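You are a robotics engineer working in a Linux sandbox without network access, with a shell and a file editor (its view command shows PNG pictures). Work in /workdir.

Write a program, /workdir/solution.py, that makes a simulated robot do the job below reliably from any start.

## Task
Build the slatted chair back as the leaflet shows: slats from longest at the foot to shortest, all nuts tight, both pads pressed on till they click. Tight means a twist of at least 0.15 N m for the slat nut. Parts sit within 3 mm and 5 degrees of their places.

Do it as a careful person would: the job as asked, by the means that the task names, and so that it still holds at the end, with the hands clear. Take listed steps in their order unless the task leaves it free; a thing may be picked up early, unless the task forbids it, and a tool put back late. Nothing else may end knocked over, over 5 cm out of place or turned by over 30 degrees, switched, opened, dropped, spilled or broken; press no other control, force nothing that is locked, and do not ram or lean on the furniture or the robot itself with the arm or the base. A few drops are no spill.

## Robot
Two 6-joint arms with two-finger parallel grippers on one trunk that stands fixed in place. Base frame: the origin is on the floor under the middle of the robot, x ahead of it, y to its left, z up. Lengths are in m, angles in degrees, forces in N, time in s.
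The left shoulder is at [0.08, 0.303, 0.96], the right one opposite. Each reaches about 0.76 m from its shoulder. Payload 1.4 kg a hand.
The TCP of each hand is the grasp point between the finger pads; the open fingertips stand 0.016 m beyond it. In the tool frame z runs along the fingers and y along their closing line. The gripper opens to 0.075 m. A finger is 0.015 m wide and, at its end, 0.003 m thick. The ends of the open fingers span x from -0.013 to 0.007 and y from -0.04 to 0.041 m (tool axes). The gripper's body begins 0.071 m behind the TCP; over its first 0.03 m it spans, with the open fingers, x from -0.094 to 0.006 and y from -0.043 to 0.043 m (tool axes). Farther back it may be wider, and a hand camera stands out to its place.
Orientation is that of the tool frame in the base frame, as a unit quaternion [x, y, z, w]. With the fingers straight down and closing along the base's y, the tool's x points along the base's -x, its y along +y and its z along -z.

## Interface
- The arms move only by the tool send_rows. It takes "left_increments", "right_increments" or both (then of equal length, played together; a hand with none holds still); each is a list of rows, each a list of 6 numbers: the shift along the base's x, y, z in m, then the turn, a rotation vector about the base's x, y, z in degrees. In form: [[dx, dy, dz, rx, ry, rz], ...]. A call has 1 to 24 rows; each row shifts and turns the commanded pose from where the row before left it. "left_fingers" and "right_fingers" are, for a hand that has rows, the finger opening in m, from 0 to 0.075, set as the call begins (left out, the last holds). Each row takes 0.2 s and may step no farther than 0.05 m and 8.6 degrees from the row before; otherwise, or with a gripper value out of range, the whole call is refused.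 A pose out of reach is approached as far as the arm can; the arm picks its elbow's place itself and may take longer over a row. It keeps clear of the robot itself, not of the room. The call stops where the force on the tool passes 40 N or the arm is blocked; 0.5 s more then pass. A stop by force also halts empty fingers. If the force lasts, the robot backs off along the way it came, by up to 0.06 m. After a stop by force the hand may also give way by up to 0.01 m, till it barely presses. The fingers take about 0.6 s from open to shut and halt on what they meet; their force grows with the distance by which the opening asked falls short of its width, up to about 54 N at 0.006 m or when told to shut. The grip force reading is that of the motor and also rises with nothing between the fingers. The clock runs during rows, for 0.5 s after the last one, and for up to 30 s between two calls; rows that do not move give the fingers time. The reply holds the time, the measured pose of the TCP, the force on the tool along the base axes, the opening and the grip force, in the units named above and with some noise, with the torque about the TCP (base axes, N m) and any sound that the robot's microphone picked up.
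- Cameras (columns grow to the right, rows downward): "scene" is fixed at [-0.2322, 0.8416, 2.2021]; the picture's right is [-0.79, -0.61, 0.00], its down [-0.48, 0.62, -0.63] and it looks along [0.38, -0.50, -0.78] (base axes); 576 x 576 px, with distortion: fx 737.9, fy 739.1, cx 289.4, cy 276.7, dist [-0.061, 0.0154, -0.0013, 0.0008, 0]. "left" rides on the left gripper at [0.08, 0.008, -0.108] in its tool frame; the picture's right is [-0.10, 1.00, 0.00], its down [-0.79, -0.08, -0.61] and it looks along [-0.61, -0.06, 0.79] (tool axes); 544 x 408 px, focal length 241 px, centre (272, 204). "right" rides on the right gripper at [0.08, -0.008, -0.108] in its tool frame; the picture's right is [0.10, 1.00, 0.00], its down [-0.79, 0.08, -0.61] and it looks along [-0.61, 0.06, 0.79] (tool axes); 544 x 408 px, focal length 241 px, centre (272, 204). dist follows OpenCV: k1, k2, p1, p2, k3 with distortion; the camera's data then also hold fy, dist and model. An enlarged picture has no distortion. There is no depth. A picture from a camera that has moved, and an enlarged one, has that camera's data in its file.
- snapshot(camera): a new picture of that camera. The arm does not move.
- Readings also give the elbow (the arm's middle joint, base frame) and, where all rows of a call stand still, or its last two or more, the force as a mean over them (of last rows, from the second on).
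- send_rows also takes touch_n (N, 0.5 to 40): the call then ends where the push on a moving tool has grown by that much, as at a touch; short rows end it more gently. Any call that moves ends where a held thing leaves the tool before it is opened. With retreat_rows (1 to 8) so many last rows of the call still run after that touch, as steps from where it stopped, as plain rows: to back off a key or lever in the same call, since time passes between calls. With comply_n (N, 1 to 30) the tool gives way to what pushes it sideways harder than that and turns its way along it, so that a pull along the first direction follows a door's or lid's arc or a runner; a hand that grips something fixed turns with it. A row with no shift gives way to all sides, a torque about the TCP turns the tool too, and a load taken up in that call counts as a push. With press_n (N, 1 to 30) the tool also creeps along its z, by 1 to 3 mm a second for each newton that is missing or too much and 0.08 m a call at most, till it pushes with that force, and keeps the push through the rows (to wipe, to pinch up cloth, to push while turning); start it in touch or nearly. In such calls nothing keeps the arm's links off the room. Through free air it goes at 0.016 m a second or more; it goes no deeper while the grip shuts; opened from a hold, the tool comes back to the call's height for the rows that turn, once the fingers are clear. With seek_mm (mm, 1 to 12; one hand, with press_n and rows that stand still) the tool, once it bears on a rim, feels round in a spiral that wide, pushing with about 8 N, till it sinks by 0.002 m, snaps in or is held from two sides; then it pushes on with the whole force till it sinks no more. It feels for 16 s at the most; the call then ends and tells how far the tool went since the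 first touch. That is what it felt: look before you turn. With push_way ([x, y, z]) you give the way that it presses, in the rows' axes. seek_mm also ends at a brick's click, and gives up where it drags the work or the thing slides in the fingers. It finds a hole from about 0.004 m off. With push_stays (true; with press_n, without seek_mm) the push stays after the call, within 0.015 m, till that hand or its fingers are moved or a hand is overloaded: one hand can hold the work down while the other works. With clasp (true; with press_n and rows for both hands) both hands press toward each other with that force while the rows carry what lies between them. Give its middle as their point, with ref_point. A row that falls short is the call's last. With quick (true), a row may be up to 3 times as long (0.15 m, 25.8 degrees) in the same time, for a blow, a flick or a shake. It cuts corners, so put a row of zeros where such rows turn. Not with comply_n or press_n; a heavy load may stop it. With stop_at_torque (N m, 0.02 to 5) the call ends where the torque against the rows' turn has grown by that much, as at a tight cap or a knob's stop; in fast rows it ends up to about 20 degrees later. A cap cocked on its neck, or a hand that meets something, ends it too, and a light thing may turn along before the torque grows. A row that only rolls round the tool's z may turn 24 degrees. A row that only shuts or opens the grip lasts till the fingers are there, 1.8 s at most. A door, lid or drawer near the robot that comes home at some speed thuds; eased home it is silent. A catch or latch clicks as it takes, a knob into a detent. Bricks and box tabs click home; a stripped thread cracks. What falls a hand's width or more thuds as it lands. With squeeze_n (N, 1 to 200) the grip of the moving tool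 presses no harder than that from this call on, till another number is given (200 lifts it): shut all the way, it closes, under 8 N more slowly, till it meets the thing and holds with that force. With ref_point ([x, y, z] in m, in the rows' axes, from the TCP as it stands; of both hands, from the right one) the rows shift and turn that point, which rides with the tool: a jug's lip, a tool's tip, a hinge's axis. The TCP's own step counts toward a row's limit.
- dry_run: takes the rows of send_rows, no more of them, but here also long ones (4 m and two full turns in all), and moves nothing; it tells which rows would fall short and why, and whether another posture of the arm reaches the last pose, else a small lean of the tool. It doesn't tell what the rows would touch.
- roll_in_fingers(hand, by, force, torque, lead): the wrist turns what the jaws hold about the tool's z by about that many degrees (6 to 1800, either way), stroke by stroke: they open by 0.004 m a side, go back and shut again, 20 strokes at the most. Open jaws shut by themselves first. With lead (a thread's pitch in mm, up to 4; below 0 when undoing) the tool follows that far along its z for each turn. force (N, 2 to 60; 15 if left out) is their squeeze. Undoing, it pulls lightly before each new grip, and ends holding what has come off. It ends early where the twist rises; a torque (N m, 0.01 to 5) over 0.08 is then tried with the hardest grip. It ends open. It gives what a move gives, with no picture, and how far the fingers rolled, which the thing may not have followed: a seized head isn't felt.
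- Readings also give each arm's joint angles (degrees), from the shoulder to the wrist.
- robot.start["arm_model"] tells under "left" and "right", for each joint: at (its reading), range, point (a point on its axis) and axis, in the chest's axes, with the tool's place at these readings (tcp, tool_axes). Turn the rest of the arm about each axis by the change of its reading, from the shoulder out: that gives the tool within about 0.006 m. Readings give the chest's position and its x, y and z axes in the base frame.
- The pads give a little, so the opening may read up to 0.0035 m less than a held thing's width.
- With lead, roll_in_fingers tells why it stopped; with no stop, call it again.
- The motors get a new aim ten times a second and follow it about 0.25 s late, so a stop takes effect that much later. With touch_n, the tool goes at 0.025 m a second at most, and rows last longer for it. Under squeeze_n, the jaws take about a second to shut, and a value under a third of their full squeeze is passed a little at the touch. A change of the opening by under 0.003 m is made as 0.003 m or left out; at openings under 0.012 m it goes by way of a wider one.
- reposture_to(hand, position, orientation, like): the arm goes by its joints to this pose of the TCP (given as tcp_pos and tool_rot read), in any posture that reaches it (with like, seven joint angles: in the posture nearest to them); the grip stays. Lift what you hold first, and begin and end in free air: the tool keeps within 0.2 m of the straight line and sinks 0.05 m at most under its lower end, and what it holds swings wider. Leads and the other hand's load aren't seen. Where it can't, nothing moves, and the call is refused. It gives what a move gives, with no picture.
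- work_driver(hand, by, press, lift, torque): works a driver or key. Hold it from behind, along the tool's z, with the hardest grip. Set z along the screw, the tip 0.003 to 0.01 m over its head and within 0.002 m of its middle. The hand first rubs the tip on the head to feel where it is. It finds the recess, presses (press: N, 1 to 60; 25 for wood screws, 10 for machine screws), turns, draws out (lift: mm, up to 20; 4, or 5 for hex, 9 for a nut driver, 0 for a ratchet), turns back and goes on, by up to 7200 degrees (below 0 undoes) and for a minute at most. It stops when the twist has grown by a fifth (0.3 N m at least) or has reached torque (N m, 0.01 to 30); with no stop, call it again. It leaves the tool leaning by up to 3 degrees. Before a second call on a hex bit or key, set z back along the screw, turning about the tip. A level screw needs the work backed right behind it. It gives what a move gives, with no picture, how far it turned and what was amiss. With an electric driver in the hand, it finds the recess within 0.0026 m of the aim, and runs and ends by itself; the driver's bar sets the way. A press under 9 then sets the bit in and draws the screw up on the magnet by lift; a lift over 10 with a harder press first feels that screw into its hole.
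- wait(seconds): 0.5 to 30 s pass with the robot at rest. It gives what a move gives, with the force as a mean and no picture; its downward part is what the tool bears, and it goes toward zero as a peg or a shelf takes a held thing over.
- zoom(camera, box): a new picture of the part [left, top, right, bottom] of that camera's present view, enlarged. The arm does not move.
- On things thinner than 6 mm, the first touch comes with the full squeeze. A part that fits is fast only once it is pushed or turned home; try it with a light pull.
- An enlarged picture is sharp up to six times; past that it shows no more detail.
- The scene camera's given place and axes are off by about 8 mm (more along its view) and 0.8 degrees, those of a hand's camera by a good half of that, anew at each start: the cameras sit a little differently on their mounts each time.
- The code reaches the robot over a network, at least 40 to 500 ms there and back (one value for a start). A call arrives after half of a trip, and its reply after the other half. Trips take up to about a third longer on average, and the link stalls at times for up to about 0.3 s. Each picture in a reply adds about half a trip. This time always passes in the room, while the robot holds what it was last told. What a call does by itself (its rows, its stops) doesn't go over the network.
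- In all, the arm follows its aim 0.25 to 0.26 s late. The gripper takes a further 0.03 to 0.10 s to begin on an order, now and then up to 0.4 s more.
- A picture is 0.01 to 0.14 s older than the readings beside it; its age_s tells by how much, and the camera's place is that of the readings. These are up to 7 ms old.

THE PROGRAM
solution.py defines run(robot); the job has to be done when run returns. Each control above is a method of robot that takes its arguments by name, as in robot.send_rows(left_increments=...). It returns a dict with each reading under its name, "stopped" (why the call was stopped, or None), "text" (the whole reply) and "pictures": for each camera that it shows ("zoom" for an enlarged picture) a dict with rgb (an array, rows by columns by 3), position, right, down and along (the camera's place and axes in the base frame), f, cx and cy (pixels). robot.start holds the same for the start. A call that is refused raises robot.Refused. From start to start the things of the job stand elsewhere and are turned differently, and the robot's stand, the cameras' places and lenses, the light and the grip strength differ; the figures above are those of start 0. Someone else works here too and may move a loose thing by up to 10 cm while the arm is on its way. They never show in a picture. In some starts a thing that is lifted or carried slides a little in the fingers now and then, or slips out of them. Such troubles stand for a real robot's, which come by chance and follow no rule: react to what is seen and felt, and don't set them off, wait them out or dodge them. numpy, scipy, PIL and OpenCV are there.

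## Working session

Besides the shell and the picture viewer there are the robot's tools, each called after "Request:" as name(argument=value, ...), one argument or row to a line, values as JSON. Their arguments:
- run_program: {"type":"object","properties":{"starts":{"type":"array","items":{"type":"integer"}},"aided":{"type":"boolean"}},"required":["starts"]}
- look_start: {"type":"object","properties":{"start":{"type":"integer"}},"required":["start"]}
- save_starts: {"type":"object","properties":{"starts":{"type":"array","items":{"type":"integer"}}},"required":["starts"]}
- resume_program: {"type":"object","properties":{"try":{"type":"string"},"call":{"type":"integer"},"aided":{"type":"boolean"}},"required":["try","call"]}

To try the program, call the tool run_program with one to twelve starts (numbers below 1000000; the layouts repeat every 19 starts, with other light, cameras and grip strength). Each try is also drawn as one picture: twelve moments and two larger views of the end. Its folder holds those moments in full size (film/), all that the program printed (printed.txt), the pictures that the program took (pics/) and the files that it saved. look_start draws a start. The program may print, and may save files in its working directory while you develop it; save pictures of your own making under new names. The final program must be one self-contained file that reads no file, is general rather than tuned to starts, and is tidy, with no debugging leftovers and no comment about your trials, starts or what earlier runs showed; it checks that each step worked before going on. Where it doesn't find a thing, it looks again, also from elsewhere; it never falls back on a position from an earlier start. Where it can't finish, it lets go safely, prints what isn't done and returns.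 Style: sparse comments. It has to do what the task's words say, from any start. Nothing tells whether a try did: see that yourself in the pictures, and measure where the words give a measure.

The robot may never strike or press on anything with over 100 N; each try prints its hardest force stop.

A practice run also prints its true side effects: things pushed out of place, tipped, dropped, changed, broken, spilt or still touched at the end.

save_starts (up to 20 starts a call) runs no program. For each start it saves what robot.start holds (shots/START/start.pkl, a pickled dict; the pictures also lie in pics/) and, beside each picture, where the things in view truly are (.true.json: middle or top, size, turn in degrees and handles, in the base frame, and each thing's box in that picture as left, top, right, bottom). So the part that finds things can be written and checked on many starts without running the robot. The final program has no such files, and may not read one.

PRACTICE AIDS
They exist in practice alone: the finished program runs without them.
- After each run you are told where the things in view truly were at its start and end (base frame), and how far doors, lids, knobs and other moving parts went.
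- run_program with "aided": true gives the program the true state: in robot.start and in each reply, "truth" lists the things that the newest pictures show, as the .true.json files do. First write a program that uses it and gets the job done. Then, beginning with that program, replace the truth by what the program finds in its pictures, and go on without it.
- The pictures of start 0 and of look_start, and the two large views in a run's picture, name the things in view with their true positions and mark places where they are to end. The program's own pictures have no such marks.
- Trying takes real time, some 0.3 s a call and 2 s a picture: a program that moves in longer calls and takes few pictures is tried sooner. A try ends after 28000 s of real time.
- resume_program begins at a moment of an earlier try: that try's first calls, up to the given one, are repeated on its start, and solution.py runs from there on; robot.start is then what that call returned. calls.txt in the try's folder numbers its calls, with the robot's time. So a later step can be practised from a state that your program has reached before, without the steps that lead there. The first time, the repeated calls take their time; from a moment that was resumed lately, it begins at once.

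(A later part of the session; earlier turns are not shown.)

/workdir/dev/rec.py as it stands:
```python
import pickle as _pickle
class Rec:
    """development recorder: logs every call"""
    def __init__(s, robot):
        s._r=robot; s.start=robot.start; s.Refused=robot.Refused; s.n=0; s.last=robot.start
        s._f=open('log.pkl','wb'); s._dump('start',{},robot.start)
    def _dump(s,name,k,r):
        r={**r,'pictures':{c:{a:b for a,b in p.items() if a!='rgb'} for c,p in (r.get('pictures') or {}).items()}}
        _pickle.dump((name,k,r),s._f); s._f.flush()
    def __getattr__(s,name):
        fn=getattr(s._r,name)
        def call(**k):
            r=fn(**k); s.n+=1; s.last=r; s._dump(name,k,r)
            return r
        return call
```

```bash
cd /workdir && cat src/g_job.py
```

```text
STIFF, TIGHT = .13, .3


def cheapest(options):
    return min(options, key=lambda option: option[0], default=(np.inf, None, None))


def righted(grip):
    """The attitude of the tool in which a part with this grip stands most nearly upright."""
    normal = grip[:3, 2]
    tilt = np.arctan2(-normal[0], -normal[2]) / DEG
    return down(0, np.clip(tilt, -16, 27), np.clip(np.arcsin(normal[1]) / DEG, -18, 18))


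class Job(Bench):
    def __init__(self, robot):
        super().__init__(robot)
        self.steps, self.done = leaflet(), []
        self.waiting, self.shunned, self.failures = None, [], 0
        self.random = np.random.default_rng(0)

    def seat(self, step):
        return self.spine @ self.fitted.get(step.base, np.eye(4)) @ step.seat

    def holding(self, arm, T, width, margin, but=None):
        """The effort of the tool pose T, unless the hand would touch the assembly there."""
        effort = arm.effort(T, margin)
        if effort < np.inf:
            points = move(shift(z=1.5) @ T, hand_points(width))
            if any(shape.touches(move(inv(U), points), .3) for shape, U in self.things(but)):
                return np.inf
        return effort

    def placing(self, arm, kind, grip, place, margin=2):
        """The easiest way to put a held part at place: its effort and the part's pose."""
        options = []
        for yaw in range(0, 360, kind.period):
            T = place @ turn(z=yaw) @ inv(grip)
            effort = self.holding(arm, T, kind.width(grip) + 8, margin)
            if effort < np.inf:
                effort += arm.effort(shift(z=25) @ T, margin)
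            options.append((effort, place @ turn(z=yaw)))
        return cheapest(options)

    def seating(self, arm, step, grip, margin=2):
        return self.placing(arm, step.kind, grip, self.seat(step), margin)

    def best_pick(self, kind, T, then, view=None, limit=np.inf):
        """The cheapest way to take a part at T, counting then(arm, grip) for what follows: cost, arm, tool pose, grip."""
        best = limit, None, None, None
        grips = [(cost + self.failures * self.random.random(), tool, grip) for cost, tool, grip in kind.grips(T)]
        for (cost, tool, grip), arm in itertools.product(sorted(grips, key=lambda entry: entry[0]), self.arms):
            opening = kind.width(grip) + 16
            if cost < best[0]:
                cost += self.holding(arm, tool, opening, 1)
            if cost < best[0] and view:
                cost += 8 * self.crowding(view, kind, T, tool, opening)
            if cost < best[0]:
                best = cheapest([best, (cost + then(arm, grip), arm, tool, grip)])
        return best

    def crowding(self, view, kind, T, tool, opening):
        """How much of the room that the fingertips need is not seen to be free."""
        P = move(tool, np.array([(x, side * (opening / 2 + y), 16) for side in (-1, 1) for x in (-8, 0, 8) for y in (-3, 1, 5)]) * MM)
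        (table, seen), (board, _) = view.probe('table', P), view.probe('board', P)
        taken = 1 - np.maximum(table, board * (P[:, 2] > self.table + 10 * MM))
        seen &= ~view.hidden(P, [(kind.shape, T)])
        return np.where(seen, taken, .1).mean()

    def onward(self, step):
        """The places where the part can wait, each with the cost of taking it from there to its seat."""
        found = []
        for rest in step.rests:
            T, corners = self.spine @ rest, ring(*step.kind.size, min(step.kind.size) / 4, 5) * MM
            if not any(shape.touches(move(inv(U) @ T, corners), 1) for shape, U in self.things()):
                cost, arm, *_ = self.best_pick(step.kind, T, lambda arm, grip: 2 * self.seating(arm, step, grip)[0], limit=9)
                found += [(cost, rest)] if arm else []
        return found

    def relaying(self, arm, step, grip, onward, margin=2):
        return cheapest((cost + effort, inv(self.spine) @ T) for cost, rest in onward
                        for effort, T in [self.placing(arm, step.kind, grip, self.spine @ rest, margin)])

    def plan(self, step, T, view):
        """The best hand and grip for a part at T, with a change of grip on the way if that is needed."""
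        kind = step.kind
        best = self.best_pick(kind, T, lambda arm, grip: 2 * self.seating(arm, step, grip)[0], view)
        if best[0] > 9:
            onward = self.onward(step)
            best = cheapest([best, self.best_pick(kind, T, lambda arm, grip: 5 + self.relaying(arm, step, grip, onward)[0], view)])
        if best[0] > 18:
            best = cheapest([best, self.best_pick(kind, T, lambda arm, grip: 15 + slope(righted(grip) @ grip) / 4, view)])
        return best

    def parts_in(self, arm, wide, kind, glimpsed=None):
        """Yields the loose parts of this kind in a wide picture just taken; those half in sight go to glimpsed."""
        alike = [(step.kind.shape, self.spine @ T) for step, T in self.fitted.items() if step.kind.colour == kind.colour]
        taken = [T for _, T in alike] + self.shunned
        for T in patches(wide, kind, self.table, 10, alike + [(SPINE.shape, self.spine)] * (kind.colour == SPINE.colour)):
            T, found = centred(wide, kind, T) if kind in SLATS else T, None
            if any(norm((T - U)[:2, 3]) < .02 for U in taken):
                continue
            if colour_match(wide, kind, T, self.things(), 0) > (.35 if kind is NUT else .5):
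                views = [wide, arm.zoom(wide, (T @ shift(z=8))[:3, 3], min(70, kind.size[0] + 10))]
                found = recognise(views, kind, T, 12, self.things(), fresh=True)
            if found and all(norm((found.T - U)[:2, 3]) > .012 for U in taken):
                yield found.T
            elif glimpsed is not None and not wide.shows(outline(T, *kind.size)) and colour_match(wide, kind, T) > .5:
                glimpsed.append(T)

    def sightings(self, kind):
        """Yields loose parts of this kind with the picture that shows them, looking farther and farther afield."""
        if self.waiting is not None:
            rest, self.waiting = self.waiting, None
            yield self.spine @ rest, None
        side, size = (1, (340, 240)) if kind in SLATS else (-1, (200, 260))
        start = self.origin + [0, .33 * side] if self.last_seen is None else self.last_seen
        spots = [self.origin + [x, y] for x in (-.07, .1) for y in np.arange(-.45, .5, .18)]
        areas = [outline(pose(p=[*spot, self.table]), *size) for spot in [start] + sorted(spots, key=lambda spot: norm(spot - start))]
        followed = []
        while areas:
            area, glimpsed = areas.pop(0), []
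            arm = self.arms[int(area[:, 1].mean() < 0)]
            wide = self.look_over(arm, area, (.17, .22, .27), fingers=0)
            for T in self.parts_in(arm, wide, kind, glimpsed) if wide else ():
                yield T, wide
            for T in glimpsed[1::-1]:
                if all(norm((T - U)[:2, 3]) > .05 for U in followed):
                    followed.append(T)
                    areas.insert(0, outline(T, *np.add(kind.size, 50)))

    def pick(self, step):
        kind = step.kind
        for T, view in self.sightings(kind):
            _, arm, tool, grip = self.plan(step, T, view)
            if arm:
                break
        else:
            self.shunned.clear()
            raise Trouble(f'no {kind.name} is to be seen within reach')
        for _ in range(4):
            self.travel(arm, tool, fingers=kind.width(grip) + 16)
            looker, views = arm, arm.look((T @ shift(z=8))[:3, 3], min(55, kind.size[0] + 5))
            if self.over_assembly(T[:3, 3]):
                with contextlib.suppress(Trouble):
                    self.see_spine(arm, views[:1], (4,), [(kind.shape, T)])
            found = recognise(views, kind, T, 8, self.things())
            parts = [found.T] if found else list(self.parts_in(arm, views[0], kind))
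            if not parts:
                self.shunned.append(T)
                raise Trouble(f'the {kind.name} is not where it was')
            T = min(parts, key=lambda part: norm((part - T)[:2, 3]))
            _, arm, tool, grip = self.plan(step, T, views[0])
            if not arm:
                self.shunned.append(T)
                raise Trouble(f'there is no way to take the {kind.name}')
            if found and arm is looker and norm(gap(tool, arm.tool())[3:]) < 30 * DEG:
                break
        else:
            self.travel(arm, tool, fingers=kind.width(grip) + 16)
        self.last_seen = T[:2, 3]
        miss = self.grasp(arm, kind, tool, kind.width(grip))
        arm.held, arm.grip, self.last_seen = kind, pose(p=miss * [1, 0, 1]) @ grip, None
        return arm

    def grasp(self, arm, kind, tool, width):
        """Shut the fingers with the tool at this pose; returns by how much it missed it, in its own axes."""
        above = shift(z=22) @ tool
        self.go(arm, above if arm.joints(above) is not None else self.raised(arm, tool), fingers=width + 16)
        self.go(arm, tool, speed=8, free=False)
        arm.settle(tool, 1.5)
        miss = (inv(arm.tool()) @ tool)[:3, 3]
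        if miss[2] > (3.5 if kind in SLATS else 5.5) * MM:
            raise Trouble(f'the fingers do not get down beside the {kind.name}')
        arm.rest(2, fingers=0, squeeze_n=kind.squeeze)
        if not -5 < arm.width - width < 3:
            arm.rest(2, fingers=width + 16)
            raise Trouble(f'the fingers did not close on the {kind.name}')
        return miss

    def release(self, arm):
        arm.held = None
        arm.rest(2, fingers=arm.width + 10)
        self.rise(arm, still=5)

    def pull_spine(self):
        """Draw the spine towards the robot, so that both hands reach its posts."""
        far = self.spine[0, 3] / MM - 322
        if far < 15:
            return
        view = self.look_over(self.right, outline(shift(-far / 2 - 30) @ self.spine, 380, far + 60))
        rim = move(self.spine, np.c_[np.r_[-170, -140, POSTS, 160], np.r_[-50, -50, [-28] * 5], np.zeros(7)] * MM)
        for far in np.arange(far, 0, -10):
            table, seen = view.probe('table', move(shift(-far - 12), rim))
            if seen.sum() > 3 and table[seen].mean() > .7:
                break
        options = []
        for x in POSTS[:3] + 40:
            T = self.spine @ shift(x)
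            options.append(self.best_pick(SPINE, T, lambda arm, grip: abs(x) / 30 + arm.effort(shift(-far - 8) @ T @ inv(grip), 1)))
        _, arm, tool, _ = cheapest(options)
        if not arm:
            raise Trouble('the spine is out of reach')
        hold = inv(self.spine) @ tool
        self.travel(arm, self.spine @ hold, fingers=75)
        self.see_spine(arm, [arm.snapshot()])
        self.grasp(arm, SPINE, self.spine @ hold, SPINE.size[1])
        hold = inv(self.spine) @ arm.tool()
        self.go(arm, shift(-far - 8, 0, 2) @ self.spine @ hold, speed=10, free=False)
        self.spine = arm.tool() @ inv(hold)
        self.go(arm, arm.tool(), free=False)
        self.release(arm)
        self.see_spine(arm, [arm.snapshot()], (10, 30))

    def sight(self, arm, step):
        """Look at the held part and at what it is to go onto."""
        views = arm.look((arm.tool() @ arm.grip @ shift(z=3))[:3, 3], 45 if step.kind is PAD else 32)
        self.see_grip(arm, views)
        self.see_spine(arm, views)
        if step.base:
            others = self.things(step.base) + [(arm.held.shape, arm.tool() @ arm.grip)]
            found = fit(views, step.base.kind.shape, self.spine @ self.fitted[step.base], spread(self.spine, 1.5, np.array([1, 1, 2])), others)
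            if found.score > .5:
                self.fitted[step.base] = inv(self.spine) @ found.T

    def lower(self, arm, T):
        """Set the held part down with the tool at T and let go; returns where it stands."""
        self.go(arm, shift(z=12) @ T)
        self.go(arm, shift(z=-1.5) @ T, speed=5, free=False)
        place = arm.tool() @ arm.grip
        self.release(arm)
        return place

    def relay(self, arm, step, rest):
        """Put the part down on the assembly, from where a hand can take it better."""
        self.travel(arm, self.spine @ rest @ inv(arm.grip))
        self.sight(arm, step)
        self.waiting = inv(self.spine) @ self.lower(arm, self.spine @ rest @ inv(arm.grip))

    def put_down(self, arm):
        """Set the held part on a free spot of the table, as nearly upright as the hand can."""
        R, (length, width) = righted(arm.grip), arm.held.size
        drop = min(arm.held.shape.lowest(R @ arm.grip), move(R, hand_points(arm.width))[:, 2].min())
        room = np.mgrid[-length / 2 - 25:length / 2 + 26:5, -width / 2 - 30:width / 2 + 31:5, 0:1].reshape(3, -1).T * MM
        spots = sorted(itertools.product(np.arange(.28, .5, .02), np.arange(0, .62, .02) * arm.side, range(-90, 91, 30)),
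                       key=lambda spot: abs(norm(spot[:2] - arm.chain.point[0, :2]) - .33) + abs(spot[2]) / 3000)
        for middle in (.32, .5, .14):
            view = self.look_over(arm, outline(pose(p=[.35, middle * arm.side, self.table]), 200, 260), (.17, .22))
            for x, y, yaw in spots if view else ():
                place = pose(p=[x, y, self.table]) @ turn(z=yaw)
                T = pose(p=-drop * UP) @ place @ R
                if (np.prod(view.probe('table', move(place, room)), 0).min() > .4 and not self.over_assembly(move(place, room))
                        and self.holding(arm, T, arm.width + 30, 3) + arm.effort(shift(z=25) @ T, 3) < 2):
                    self.travel(arm, T)
                    self.last_seen = self.lower(arm, T)[:2, 3]
                    return
        raise Trouble(f'there is nowhere to put the {arm.held.name} down')

    def fetch(self, step):
        """Returns the hand that holds the part in such a way that it can seat it."""
        for _ in range(5):
            arm = next((arm for arm in self.arms if arm.held), None) or self.pick(step)
            self.rise(arm, still=4)
            self.see_grip(arm, arm.look((arm.tool() @ arm.grip)[:3, 3], 45 if step.kind is PAD else 32))
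            if self.seating(arm, step, arm.grip, .5 + min(self.failures, 2))[0] < np.inf:
                return arm
            cost, rest, *_ = self.relaying(arm, step, arm.grip, self.onward(step), 0)
            if cost < np.inf:
                self.relay(arm, step, rest)
            else:
                self.put_down(arm)
        raise Trouble(f'no hand can bring the {step.kind.name} to its seat')

    def insert(self, arm, step):
        """Bring the held part over its post and lower it until it has gone on."""
        spin = inv(self.seat(step)) @ self.seating(arm, step, arm.grip, .5)[1]

        def place(above):
            return shift(z=step.travel + above) @ self.seat(step) @ spin

        def tool(above):
            return place(above) @ inv(arm.grip)

        def height():
            return (arm.tool() @ arm.grip - place(0))[2, 3] / MM
        self.travel(arm, tool(0))
        self.sight(arm, step)
        self.go(arm, tool(20))
        hover, deeper = 4, 0
        for tries in range(10):
            self.go(arm, tool(hover + 8))
            self.go(arm, tool(hover), speed=4, still=4, free=False)
            self.sight(arm, step)
            if -3.3 < height() < deeper + 1.5 and hover < 8:
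                hover += 2.5
                continue
            if height() > -3.3:
                ray = (arm.tool() @ arm.grip - arm.camera())[:3, 3]
                aside = shift(*self.random.uniform(-.6, .6, 2) * (tries > 3))
                arm.land(aside @ place(-.8), inv(arm.tool()) @ pose(p=-ray / ray[2] * deeper * MM) @ arm.tool() @ arm.grip)
            self.go(arm, tool(-9), speed=3, free=False)
            deeper += .7 * (height() + (1.7 if step.kind is BUFFER else .4) - deeper)
            self.sight(arm, step)
            if not -3.3 < height() < 5:
                break
        if height() > -3.3:
            raise Trouble(f'the {step.kind.name} does not go on')
        if not step.proud:
            self.go(arm, tool(-step.travel - 3), speed=4, free=False)

    def sits(self, step, proud):
        """Look, if need be from several sides, whether the part sits at its seat or up to proud mm above it."""
        for look in range(3):
            arm = self.look_from(self.seat(step), look)
            views = arm.look((self.seat(step) @ shift(z=6))[:3, 3], 45 if step.kind is PAD else 32)
            self.see_spine(arm, views, loose=[(step.kind.shape, self.seat(step) @ shift(z=proud))], but=step)
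            found = recognise(views, step.kind, self.seat(step) @ shift(z=proud), 3 + 3 * look, self.things(step))
            for place in [self.seat(step) @ shift(z=z) for z in range(proud, -1, -2)] if found else []:
                off, ray = (found.T - place)[:3, 3], unit((place - views[0].T)[:3, 3])
                if (abs(off @ ray) < 10 * MM and norm(np.cross(off, ray)) < (2.3 + proud / 6) * MM
                        and slope(inv(place) @ found.T) < 4.5 + 1.5 * proud):
                    self.fitted[step], self.waiting = inv(self.spine) @ pose(p=-(off @ ray) * ray) @ found.T, None
                    return True
            if found:
                self.waiting = inv(self.spine) @ found.T
        return False

    def look_from(self, place, side):
        """Bring an open hand to where it sees the place aslant, from one of three sides; returns its arm."""
        options = []
        for arm, yaw, tilt in itertools.product(self.arms, range(-90, 91, 15), (0, 10, 20)):
            T = pose(p=[*place[:2, 3], self.table + .1]) @ down(yaw, tilt) @ shift(50 - 2.5 * tilt)
            far = 15 * norm((arm.tool() - T)[:2, 3])
            options.append((arm.effort(T, 2) + abs(yaw - (0, 60, -60)[side]) / 15 + tilt / 10 + far, arm, T))
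        _, arm, T = cheapest(options)
        self.travel(arm, T, fingers=75)
        return arm

    def at_nut(self, step, yaw, lift=0):
        return pose(p=self.seat(step)[:3, 3]) @ shift(z=6 + lift) @ down(yaw) @ shift(z=-16)

    def stroke(self, step):
        """The hand that turns the nut farthest in one go, and the yaws that it passes."""
        options = []
        for arm in self.arms:
            def reached(yaw):
                return all(arm.joints(self.at_nut(step, yaw, lift), margin=3) is not None for lift in (0, 12))
            x, y = self.seat(step)[:2, 3] - arm.chain.point[0, :2]
            for fine, yaws in itertools.groupby(np.arctan2(y, x) / DEG + np.arange(120, -121, -8), reached):
                yaws = np.array(list(yaws))
                if fine and len(yaws) > 8:
                    options.append((15 * norm((arm.tool() - self.seat(step))[:2, 3]) - len(yaws), arm, yaws[:-1]))
        if not options:
            raise Trouble('no hand can turn the nut')
        return cheapest(options)[1:]

    def twist(self, arm, step, sweep, care):
        """Turn the gripped nut in strides, short ones for the first care degrees and wherever it gets stiff.

        Returns how far it went, up to sweep degrees, and the care that is left.
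        """
        axis, start, ahead = pose(p=self.seat(step)[:3, 3]), arm.tool(), arm.aim - arm.q
        angle, q = 0, arm.q
        while angle < sweep:
            stride = min(4 if care > 0 else 12 if angle < 30 else 20, sweep - angle)
            angle, care = angle + stride, care - stride
            if (q := arm.joints(axis @ shift(z=-angle / 250) @ turn(z=-angle) @ inv(axis) @ start, q)) is None:
                break
            if not arm.send([q + ahead], quick=True) or arm.width < 21:
                raise Trouble('the fingers came off the nut')
            care = 50 if arm.torque > STIFF else care
            if arm.torque > TIGHT:
                break
        return angle, care

    def tighten(self, step):
        """Screw the nut down stroke by stroke, until it stalls and then does so again in a fresh grip."""
        (arm, yaws), care, stalled = self.stroke(step), 50 * bool(self.failures), False
        self.travel(arm, self.at_nut(step, yaws[0]), fingers=38)
        for _ in range(36):
            self.see_spine(arm, [arm.snapshot()])
            if (arm.tool() - self.at_nut(step, 0))[2, 3] > 25 * MM:
                self.go(arm, self.at_nut(step, yaws[0], 14))
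            self.go(arm, self.at_nut(step, yaws[0]), speed=6, free=False)
            arm.settle(self.at_nut(step, yaws[0]), 1)
            arm.rest(1, fingers=0, squeeze_n=32)
            if not 21 < arm.width < 28:
                raise Trouble('the fingers did not close on the nut')
            angle, care = self.twist(arm, step, yaws[0] - yaws[-1], care)
            if stalled and arm.torque > TIGHT and angle < 60:
                self.release(arm)
                if self.sits(step, 0):
                    return
                raise Trouble('the nut sticks above its seat')
            stalled = arm.torque > TIGHT
            back = [self.at_nut(step, yaws[0] - short, 11) for short in (min(25, angle / 2), 0)]
            self.go(arm, shift(z=11) @ arm.tool(), *back, fingers=38, wait=2, speed=110, still=4, quick=True, free=False)
        raise Trouble('the nut does not get tight')

    def pointing(self, arm, spot):
        """The tool pose that sets the shut fingertips on a spot of the assembly."""
        options = []
        for yaw, tilt in itertools.product(range(-40, 41, 10), (0, 5, 10)):
            T = pose(p=(self.spine @ spot)[:3, 3]) @ down(yaw, tilt) @ shift(z=-16)
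            options.append((abs(yaw) / 45 + (tilt / 10) ** 2 + arm.effort(T, 2) + arm.effort(shift(z=-45) @ T, 0), T))
        cost, T = cheapest(options)
        if cost == np.inf:
            raise Trouble(f'the {arm.name} hand does not reach')
        return T

    def touch(self, arm, spot):
        self.see_spine(arm, [arm.snapshot()])
        self.go(arm, shift(z=13) @ self.pointing(arm, spot))
        self.go(arm, shift(z=-3) @ self.pointing(arm, spot), speed=5, free=False)

    def click(self, step):
        """Press the pad home with the left hand while the right one keeps the spine from tipping."""
        pad = self.fitted[step] @ shift(z=29)
        bar = shift(POSTS[2] + 40, -12 * np.sign(pad[1, 3]), BAR_TOP)
        self.travel(self.right, self.pointing(self.right, bar), fingers=0)
        self.touch(self.right, bar)
        self.right.press(18)
        self.go(self.left, shift(z=28) @ self.pointing(self.left, pad), fingers=0, still=5)
        self.touch(self.left, pad)
        self.left.press(34, until_click=True)
        self.go(self.left, shift(z=22) @ self.pointing(self.left, pad), still=0)
        self.rise(self.right)
        if not self.link.clicks:
            raise Trouble('the pad does not click')

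    def mount(self, step):
        if step not in self.fitted:
            arm = self.fetch(step)
            self.link.clicks = 0
            self.insert(arm, step)
            self.fitted[step] = inv(self.spine) @ self.seat(step)
            self.release(arm)
        if not self.sits(step, step.proud):
            del self.fitted[step]
            self.last_seen = self.seat(step)[:2, 3]
            raise Trouble(f'the {step.kind.name} does not sit on its seat')
        if step.kind is NUT:
            self.tighten(step)
        if step.kind is PAD and not self.link.clicks:
            self.click(step)
        self.done.append(step)

    def recover(self):
        """Get both hands clear and, if the spine was lost from sight, find it again."""
        for arm in self.arms:
            self.rise(arm) if arm.held else self.release(arm)
        if self.lost:
            arm = min(self.arms, key=lambda arm: (bool(arm.held), -arm.side * self.spine[1, 3]))
            for height in (.17, .25):
                with contextlib.suppress(Trouble):
                    view = self.look_over(arm, outline(self.spine, 400, 200), (height,)) or arm.snapshot()
                    return self.see_spine(arm, [view], (10, 30, 110))
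            self.spine, self.lost = self.search_spine(arm)[1].T, False

    def attempt(self, action, *arguments):
        for self.failures in range(7):
            try:
                if self.failures:
                    self.recover()
                return action(*arguments)
            except Trouble as trouble:
                print(f'Trying again: {trouble}.')
        raise Trouble('it went wrong too often')

    def build(self):
        self.attempt(self.calibrate)
        self.attempt(self.pull_spine)
        for step in self.steps:
            self.attempt(self.mount, step)

    def leave(self):
        """Put down whatever is still held, and draw both hands back."""
        for arm in self.arms:
            with contextlib.suppress(Trouble):
                if arm.held:
                    self.put_down(arm)
            with contextlib.suppress(Trouble):
                if arm.held:
                    arm.go(pose(p=UP * (self.table - arm.tool()[2, 3])) @ arm.tool(), speed=5, free=False, touch_n=8)
                self.release(arm)
                self.park(arm)


def run(robot):
    job = Job(robot)
    try:
        job.build()
    except Trouble as trouble:
        print(f'Giving up: {trouble}.')
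    finally:
        job.leave()
        missing = [step.name for step in job.steps if step not in job.done]
        print(f'Not done: {", ".join(missing)}.' if missing else 'The chair back is built.')
```

```bash
cd /workdir && cat dev/tr.sh dev/drv.py dev/e19.py dev/build.py | head -220; ls
```

```text
#!/bin/bash
# tr.sh run_start [extra pattern to hide]
f=$(ls -d /workdir/runs/$(printf %03d ${1%_*})_start${1#*_})/trace.txt
grep -v "grip change\|spine change\|^  \+File\|^    \+[a-z~^]\|land from\|^$${2:+\|$2}" $f | cut -c1-150
import functools as _ft, traceback as _tb
np.set_printoptions(precision=2,suppress=True,linewidth=200)
_UN=np.repeat([MM,DEG],3)
_STATE=None
def _plain(x):
    if isinstance(x,np.ndarray): return ('np',x.tolist())
    if isinstance(x,Kind): return ('kind',x.name)
    if isinstance(x,Step): return ('step',x.name)
    if isinstance(x,dict): return ('dict',[(_plain(k),_plain(v)) for k,v in x.items()])
    if isinstance(x,(list,set)): return (type(x).__name__,[_plain(v) for v in x])
    if isinstance(x,np.generic): return x.item()
    return x
def _back(x,job):
    if not isinstance(x,tuple): return x
    t,v=x
    if t=='np': return np.array(v)
    if t=='kind': return next(k for k in [BUFFER,NUT,PAD,SPINE,*SLATS] if k.name==v)
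    if t=='step': return next(s for s in job.steps if s.name==v)
    if t=='dict': return {_back(a,job):_back(b,job) for a,b in v}
    return (list if t=='list' else set)(_back(a,job) for a in v)
def _checkpoint(job,name):
    r=job.link.robot
    st=dict(name=name,n=r.n+(_STATE['n'] if _STATE else 0),model=job._model,job={k:_plain(v) for k,v in vars(job).items() if k not in('link','arms','left','right','steps','_model','random')},
        arms=[{k:_plain(v) for k,v in vars(a).items() if k not in('link','chain')} for a in job.arms])
    open('checkpoints.txt','a').write(repr(st)+'\n')
def _make(robot):
    if _STATE: robot.start={**robot.start,**_STATE['model']}
    job=Job(robot); job._model={k:robot.start[k] for k in('arm_model','chest position')}
    if _STATE:
        for k,v in _STATE['job'].items(): setattr(job,k.replace('dropped','last_seen'),_back(v,job))
        for a,d in zip(job.arms,_STATE['arms']):
            for k,v in d.items(): setattr(a,k,_back(v,job))
    _G['job']=job
    return job
_G={}
def _log(*a):
    r=_G['job'].link
    open('trace.txt','a').write(f"{r.robot.n:4d} {r.reply.get('time',0):6.1f} "+' '.join(str(x) for x in a)+'\n')
def _wrap(cls,name,after=None,before=None):
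    fn=getattr(cls,name)
    @_ft.wraps(fn)
    def w(self,*a,**k):
        if before: before(self,*a,**k)
        try: out=fn(self,*a,**k)
        except Trouble as t:
            if not getattr(t,'told',0): _log('TROUBLE in',name,':',t); t.told=1
            raise
        if after: after(self,out,*a,**k)
        return out
    setattr(cls,name,w)
def _p(T): return f"{T[:3,3]/MM} yaw {heading(T):.1f} slope {slope(T):.1f}"
def _true(j,step,word):
    T=j.link.reply.get('truth',[]); p=j.seat(step)[:2,3]+[.02,0]
    return [(t['centre'][2],t['yaw']) for t in T if (word in t['name'] and norm(t['centre'][:2]-p)<.035) or 'spine' in t['name']]
def _hooks():
    def b(j,step): _log('=====',step.name); _checkpoint(j,step.name)
    _wrap(Job,'mount',before=b)
    _wrap(Job,'pull_spine',before=lambda j:_checkpoint(j,'pull'),after=lambda j,o:_log('pulled',_p(j.spine)))
    _wrap(Job,'calibrate',after=lambda j,o:_log('calibrated',_p(j.spine),[gap(a.eye,a.mount)/_UN for a in j.arms]))
    _wrap(Job,'plan',after=lambda j,o,step,T,v:_log('plan',_p(T),'cost %.1f'%o[0],o[1] and (o[1].name,'tool yaw %.0f tilt %.0f lean %.0f'%(heading(o[2]@turn(y=180)),-np.arcsin(o[2][2,0])/DEG,np.arcsin(o[2][2,1])/DEG))))
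    _wrap(Job,'grasp',after=lambda j,o,arm,kind,tool,w:_log('grasp',arm.name,'miss',gap(arm.tool(),tool)/_UN,'width',arm.width))
    def g0(j,arm,views): _G['g']=arm.grip
    _wrap(Job,'see_grip',before=g0,after=lambda j,o,arm,views:_log('grip change',gap(arm.grip,_G['g'])/_UN,'score %.2f'%_G['best']))
    def s0(j,*a,**k): _G['s']=j.spine
    _wrap(Job,'see_spine',before=s0,after=lambda j,o,*a,**k:_log('spine change',gap(j.spine,_G['s'])/_UN,'score %.2f n %d'%(_G['fit'].score,_G['fit'].count)))
    def l0(a,T,g,*r): _G.update(T=T,lg=g,n0=a.link.robot.n); _log('land from',gap(a.tool()@g,T)/_UN)
    _wrap(Arm,'land',before=l0,after=lambda a,o,T,g,*r:_log('landed   ',gap(a.tool()@g,T)/_UN,'pulses',a.link.robot.n-_G['n0']-1,a.force))
    def sg(j,o,arm,step): _log('sight: part at',gap(arm.tool()@arm.grip,shift(z=step.travel)@j.seat(step))[:5]/_UN[:5])
    _wrap(Job,'sight',after=sg)
    def go(j,o,arm,*poses,**k):
        if k.get('free') is False and not k.get('quick'): _log('pushed: miss',gap(arm.tool(),poses[-1])/_UN,'force',arm.force)
    _wrap(Job,'go',after=go)
    _wrap(Job,'relay',before=lambda j,arm,step,rest:_log('relay',arm.name,_p(rest)))
    _wrap(Job,'put_down',before=lambda j,arm:_log('put down',arm.name,'slope %.0f'%slope(righted(arm.grip)@arm.grip)),after=lambda j,o,arm:_log('   at',j.last_seen/MM))
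    _wrap(Job,'insert',before=lambda j,arm,step:(_log('insert',arm.name),_checkpoint(j,'insert '+step.name)))
    _wrap(Job,'sits',after=lambda j,o,step,*a:_log('sits',o,gap(j.spine@j.fitted[step],j.seat(step))/_UN))
    _wrap(Job,'look_over',after=lambda j,o,arm,pts,*a,**k:_log('look',arm.name,pts.mean(0)[:2]/MM,'from',_p(arm.tool()@turn(y=180))))
    def tw0(j,arm,*a): _G.update(start=arm.tool(),tq=[])
    def tw(j,o,arm,step,sweep,care): _log('twist',arm.name,'by %.0f/%.0f'%((heading(_G['start']@inv(arm.tool()))+20)%360-20,o[0]),'w %.1f'%arm.width,'from',((_G['start']-j.at_nut(step,0))[:3,3]/MM).round(1),'T',' '.join(str(round(t*100)) for t in _G['tq']),arm.force.round(),_true(j,step,'nut'))
    _wrap(Job,'twist',before=tw0,after=tw)
    _wrap(Arm,'send',after=lambda a,o,*r,**k:_G.setdefault('tq',[]).append(a.torque))
    _wrap(Job,'tighten',before=lambda j,step:_checkpoint(j,'tighten '+step.name)); _wrap(Job,'click',before=lambda j,step:_checkpoint(j,'click '+step.name))
    _wrap(Arm,'press',after=lambda a,o,n,**k:_log('pressed',a.name,a.force,'clicks',a.link.clicks,'deep %.0f'%((a.tool()-a.tool(a.aim))[2,3]/MM)))
    _wrap(Job,'recover',before=lambda j:(_log('recover'),_checkpoint(j,'recover')))
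    def ask(l,r,name,**k):
        t=[x[:110] for x in r['text'].split('\n') if x.startswith(('heard','stopped')) or 'out of reach' in x]
        if t: _log('   !',t)
    _wrap(Link,'ask',after=ask)
    for n in('pick','fetch','search_spine'): _wrap(Job,n)
    global fit,recognise
    f0,r0=fit,recognise
    def fit(*a,**k):
        f=_G['fit']=f0(*a,**k)
        _G['best']=max(f.score,_G.get('best',0) if _G.get('views') is a[0] and _G.get('shape') is a[1] else 0); _G['views'],_G['shape']=a[:2]
        return f
    def recognise(views,kind,T,*a,**k):
        f=r0(views,kind,T,*a,**k)
        _log('recognise',kind.name,f'{f.score:.2f} n {f.count} {_p(f.T)} moved {gap(f.T,T)/_UN}' if f else f"none at {_p(T)} best {_G['best']:.2f}")
        return f
_hooks()
def _guard(fn):
    def run(robot):
        job=_make(robot if hasattr(type(robot),'reply') else Rec(robot))
        try: fn(job)
        except Exception as e:
            _log(_tb.format_exc()); print('FAILED',repr(e))
    return run
@_guard
def run(job):
    if job.origin is None: job.attempt(job.calibrate)
    if not _STATE or _STATE['name']=='pull': job.attempt(job.pull_spine)
    for step in job.steps:
        if step not in job.done: job.attempt(job.mount,step)
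    for arm in job.arms: job.park(arm)
"""build.py main.py [run checkpoint-name] -> solution.py"""
import sys,glob
src=''.join(open(f).read() for f in sorted(glob.glob('/workdir/src/*.py')))+open('/workdir/dev/rec.py').read()+open('/workdir/dev/drv.py').read()
if len(sys.argv)>2:
    a,b=sys.argv[2].split('_'); d=glob.glob(f'/workdir/runs/{int(a):03d}_*start{b}')[0]
    st=[s for l in open(d+'/checkpoints.txt') for s in [eval(l,{'inf':1e999})] if s['name']==sys.argv[3]][int(sys.argv[4]) if len(sys.argv)>4 else 0]
    src+=f'_STATE={st!r}\n'; print('resume',d.split('/')[-1],'call',st['n'])
src+=open(sys.argv[1]).read()
compile(src,'solution.py','exec'); open('/workdir/solution.py','w').write(src)
dev
pics
runs
shots
solution.py
src
src_031
src_032
src_033
src_035
start0
tmp
```

```bash
cd /workdir && cat dev/rec.py dev/rp.py dev/mont.py dev/jl.py dev/state.py dev/lib.py | cut -c1-200 | head -260
```

```text
import pickle as _pickle
class Rec:
    """development recorder: logs every call"""
    def __init__(s, robot):
        s._r=robot; s.start=robot.start; s.Refused=robot.Refused; s.n=0; s.last=robot.start
        s._f=open('log.pkl','wb'); s._dump('start',{},robot.start)
    def _dump(s,name,k,r):
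        r={**r,'pictures':{c:{a:b for a,b in p.items() if a!='rgb'} for c,p in (r.get('pictures') or {}).items()}}
        _pickle.dump((name,k,r),s._f); s._f.flush()
    def __getattr__(s,name):
        fn=getattr(s._r,name)
        def call(**k):
            r=fn(**k); s.n+=1; s.last=r; s._dump(name,k,r)
            return r
        return call
"""rp.py run calls(1-3,7) [scale cols]: replays a run with its own program and draws the last fits on the pictures of those calls"""
import sys,runpy
exec(open('/workdir/dev/lib.py').read())
run_=sys.argv[1]; want=[k for part in sys.argv[2].split(',') for k in range(int(part.split('-')[0]),int(part.split('-')[-1])+1)]; last=max(want); scale=float(sys.argv[3]) if len(sys.argv)>3 else 1; co
r=Replay(run_,last+1); G={}; src=open(rundir(run_)+'/solution.py').read(); os.chdir('/workdir/tmp'); open('trace.txt','w')
exec(compile(src,'program.py','exec'),G)
views=[]; pic=G['Arm'].picture
def picture(a,*x,**k):
    v=pic(a,*x,**k); v.n=r.n; v.fits={}
    if r.n in want: views.append(v)
    return v
G['Arm'].picture=picture
f0=G['fit']
def fit_(vs,shape,T,prior,others=(),*a):
    f=f0(vs,shape,T,prior,others,*a)
    for v in vs:
        if f.score>v.fits.get(id(shape),(0,))[0]: v.fits[id(shape)]=(f.score,shape,f.T,others)
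    return f
G['fit']=fit_
try: G['run'](r)
except End as e: print(e)
ims=[]
for v in views:
    im=cv2.resize(v.rgb.astype(np.uint8),None,fx=scale,fy=scale,interpolation=cv2.INTER_AREA if scale<1 else cv2.INTER_CUBIC)
    im=(255*(im/255)**.75).astype(np.uint8)
    for k,(s,sh,T,o) in enumerate(v.fits.values()):
        for p in ((v.edges(sh,T,o)[1]+.5)*scale-.5).round().astype(int): im[p[1],p[0]:p[0]+2]=[(255,0,0),(255,255,0),(0,255,0)][k%3]
    cv2.putText(im,f'{v.n} '+' '.join('%.2f'%f[0] for f in v.fits.values()),(4,14),0,.5,(255,0,255),1); ims.append(im)
if ims: save(ims,cols)
"""mont.py scale cols run:call ... -> tmp/a.png (plain pictures of those calls)"""
import sys
exec(open('/workdir/dev/lib.py').read())
scale,cols=float(sys.argv[1]),int(sys.argv[2]); ims=[]; R={}
for a in sys.argv[3:]:
    run_,calls=a.split(':'); r=R.setdefault(run_,Replay(run_))
    for c in calls.split(','):
        i=min(k for k in r.files if k>=int(c)); im=cv2.imread(r.files[i])[...,::-1]
        im=cv2.resize(im,None,fx=scale,fy=scale,interpolation=cv2.INTER_AREA if scale<1 else cv2.INTER_CUBIC); im=(255*(im/255)**.75).astype(np.uint8)
        cv2.putText(im,f'{run_} {i}',(4,14),0,.5,(255,0,255),1); ims.append(im)
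save(ims,cols)
"""jl.py run a b hand: joint readings per call"""
from lib import *
L=load(sys.argv[1]); h=sys.argv[4]
for i in range(int(sys.argv[2]),int(sys.argv[3])+1):
    name,k,r=L[i]
    if h+'_joint angles' in r:
        rows=np.array(k.get(h+'_increments',[[0]*6]))
        print(i,name[:5],len(rows),np.delete(r[h+'_joint angles'],2),np.array(r[h+'_tcp_pos'])*1000,np.array(r[h+'_ft_force']),'w',r[h+'_gripper_width'],'first',(rows[0]*[1e3,1e3,1e3,1,1,1]).round(1),
"""job_at(run, call): the Job of the current src, in the state that the run had when it asked for call+1; its link replays on from there"""
from lib import *
def source(run):
    src=open(rundir(run)+'/solution.py').read(); m=re.search(r'^_STATE=(\{.*)$',src,re.M); off=eval(m[1],{'nan':np.nan,'inf':np.inf})['n'] if m else 0
    sts=[eval(l,{'nan':np.nan,'inf':np.inf}) for l in open(rundir(run)+'/checkpoints.txt')]
    for s in sts: s['n']-=off
    return (src.replace(m[0],'') if m else src).replace('_STATE=None','_STATE=_ST'),sts
def job_at(run,call):
    src,sts=source(run)
    st=[s for s in sts if s['n']<=call and not s['name'].startswith(('insert','tighten','click','recover'))][-1]
    r=Replay(run,call); r.n=st['n']
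    i=max(i for i in range(r.n+1) if 'left_joint angles' in r.L[i][2]); r.start=r.last=r.L[i][2]
    G={'_ST':st}
    cwd=os.getcwd(); os.chdir('/workdir/tmp'); open('trace.txt','w'); exec(compile(src,'program.py','exec'),G)
    try: G['run'](r)
    except End as e: print('replayed to',r.n,e)
    os.chdir(cwd); old=G['_G']['job']; r.upto=10**9
    r.start={**old.link.reply,**old._model}; job=Job(r); H={}
    exec(open('/workdir/dev/drv.py').read().split('def _checkpoint')[0],globals(),H); globals().update(H)
    for k,v in vars(old).items():
        if k not in('link','arms','left','right','steps','_model','random'): setattr(job,k,_back(G['_plain'](v),job))
    for a,b in zip(job.arms,old.arms):
        for k,v in vars(b).items():
            if k not in('link','chain'): setattr(a,k,_back(G['_plain'](v),job))
    return job,r
def view_at(job,r,arm,i):
    p=r.reply(i)['pictures']; return View(next(iter(p.values())),arm)
def collect_from(run,checkpoint,method,upto=10**9):
    """replays from a checkpoint; returns the state before each call of a Job method(arm, views)"""
    src,sts=source(run)
    st=next(s for s in sts if s['name']==checkpoint); r=Replay(run,upto); r.n=st['n']
    i=max(i for i in range(r.n+1) if 'left_joint angles' in r.L[i][2]); r.start=r.last=r.L[i][2]
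    G={'_ST':st}; out=[]
    cwd=os.getcwd(); os.chdir('/workdir/tmp'); open('trace.txt','w'); exec(compile(src,'program.py','exec'),G)
    fn=getattr(G['Job'],method)
    def conv(v):
        u=View.__new__(View); u.__dict__.update({k:x for k,x in vars(v).items() if k!='colour'}); u.rgb=u.rgb.astype(np.uint8); u.smooth=None; return u
    def w(j,arm,views,*a,**k):
        o=dict(run=run,n=r.n,spine=j.spine,tool=arm.tool(),grip=arm.grip,held=arm.held and arm.held.name,fitted={s.name:T for s,T in j.fitted.items()},views=[conv(v) for v in views]); out.append(o)
        res=fn(j,arm,views,*a,**k); o['after']=arm.grip; return res
    setattr(G['Job'],method,w)
    try: G['run'](r)
    except End: pass
    os.chdir(cwd); return out
def revive(o):
    for v in o['views']:
        v.rgb=v.rgb.astype(np.float32); v.smooth=cv2.GaussianBlur(np.sqrt(v.rgb+4),(0,0),.8); v.sort_colours(v.wood)
    S={s.name:s for s in leaflet()}
    o['things']=[(SPINE.shape,o['spine'])]+[(S[k].kind.shape,o['spine']@T) for k,T in o['fitted'].items()]
    return o
"""offline helpers on the current src"""
import sys,glob,pickle,os,time
sys.path.insert(0,'/workdir/dev')
for _f in sorted(glob.glob('/workdir/src/*.py')): exec(compile(open(_f).read(),_f,'exec'))
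np.set_printoptions(precision=2,suppress=True,linewidth=190)
UN=np.repeat([MM,DEG],3)
def rundir(n):
    if isinstance(n,str) and '_' in n:
        a,b=n.split('_'); return f'/workdir/runs/{int(a):03d}_start{b}'
    return sorted(glob.glob(f'/workdir/runs/{int(n):03d}_*'))[0]
def load(n):
    f=open(rundir(n)+'/log.pkl','rb'); L=[]
    while True:
        try: L.append(pickle.load(f))
        except Exception: break
    return L
def withrgb(n,i,r):
    out={}
    for c,p in (r.get('pictures') or {}).items():
        out[c]=p if 'rgb' in p else {**p,'rgb':cv2.imread(f'{rundir(n)}/pics/{i:03d}_{c}.png')[...,::-1]}
    return {**r,'pictures':out}
def draw(view,items,others=(),scale=1,mask=True):
    im=view.rgb.copy()
    if mask: im[view.mask>0]=im[view.mask>0]*.6+[0,0,60]
    im=cv2.resize(im.astype(np.uint8),None,fx=scale,fy=scale,interpolation=cv2.INTER_CUBIC)
    for k,(sh,T) in enumerate(items):
        i,uv,n,_=view.edges(sh,T,others)
        for p in ((uv+.5)*scale-.5).round().astype(int): im[p[1],p[0]:p[0]+2]=[(255,0,0),(255,255,0),(0,255,0)][k%3]
    return im
def save(ims,cols=2,name='/workdir/tmp/a.png'):
    h=max(i.shape[0] for i in ims);w=max(i.shape[1] for i in ims)
    M=np.zeros((h*((len(ims)+cols-1)//cols),w*cols,3),np.uint8)
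    for k,i in enumerate(ims): M[k//cols*h:k//cols*h+i.shape[0],k%cols*w:k%cols*w+i.shape[1]]=i
    cv2.imwrite(name,M[...,::-1])
class End(BaseException): pass
class Replay:
    """plays a logged run back to the program"""
    class Refused(Exception): pass
    def __init__(s,n,upto=10**9):
        s.L=load(n); s.n=0; s.upto=upto; d=rundir(n)+'/pics/'
        files=sorted((f for f in os.listdir(d) if f.endswith('.png') and not f.startswith('000_')),key=lambda f:int(f.split('_')[0]))
        calls=[i for i,(name,k,r) in enumerate(s.L) if i and r.get('pictures')]
        s.files={i:d+f for i,f in zip(calls,files[len(files)-len(calls):])}
        s.start=s.last=s.L[0][2]
    def reply(s,i):
        r=s.L[i][2]
        if i in s.files: r={**r,'pictures':{c:{**p,'rgb':cv2.imread(s.files[i])[...,::-1]} for c,p in r['pictures'].items()}}
        return r
    def __getattr__(s,name):
        def call(**k):
            if s.n+1>=min(len(s.L),s.upto+1): raise End('log ends')
            if s.L[s.n+1][0]!=name: raise End(f'call {s.n+1}: logged {s.L[s.n+1][0]}, asked {name}')
            s.n+=1; s.last=s.reply(s.n); return s.last
        return call
def collect(run,names,upto=10**9):
    """replays a run with its own program; returns (call, method, job state, args) snapshots taken after the named Job methods"""
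    import copy
    r=Replay(run,upto); G={}; src=open(rundir(run)+'/solution.py').read(); cwd=os.getcwd(); os.chdir('/workdir/tmp'); open('trace.txt','w'); out=[]
    exec(compile(src,'program.py','exec'),G)
    def hook(name):
        fn=getattr(G['Job'],name)
        def w(j,*a,**k):
            o=fn(j,*a,**k); arm=a[0] if a and hasattr(a[0],'tool') else None
            out.append(dict(n=r.n,name=name,args=a,spine=j.spine,table=j.table,tool=arm and arm.tool(),grip=arm and arm.grip,held=arm and arm.held and arm.held.name,fitted={s.name:T for s,T in j.fitte
            return o
        setattr(G['Job'],name,w)
    for n in names: hook(n)
    try: G['run'](r)
    except End: pass
    os.chdir(cwd)
    def conv(v):
        u=View.__new__(View); u.__dict__.update({k:x for k,x in vars(v).items() if k!='colour'}); return u
    for o in out: o['views']=[conv(v) for a in o['args'] if isinstance(a,list) for v in a]; del o['args']
    return out
```

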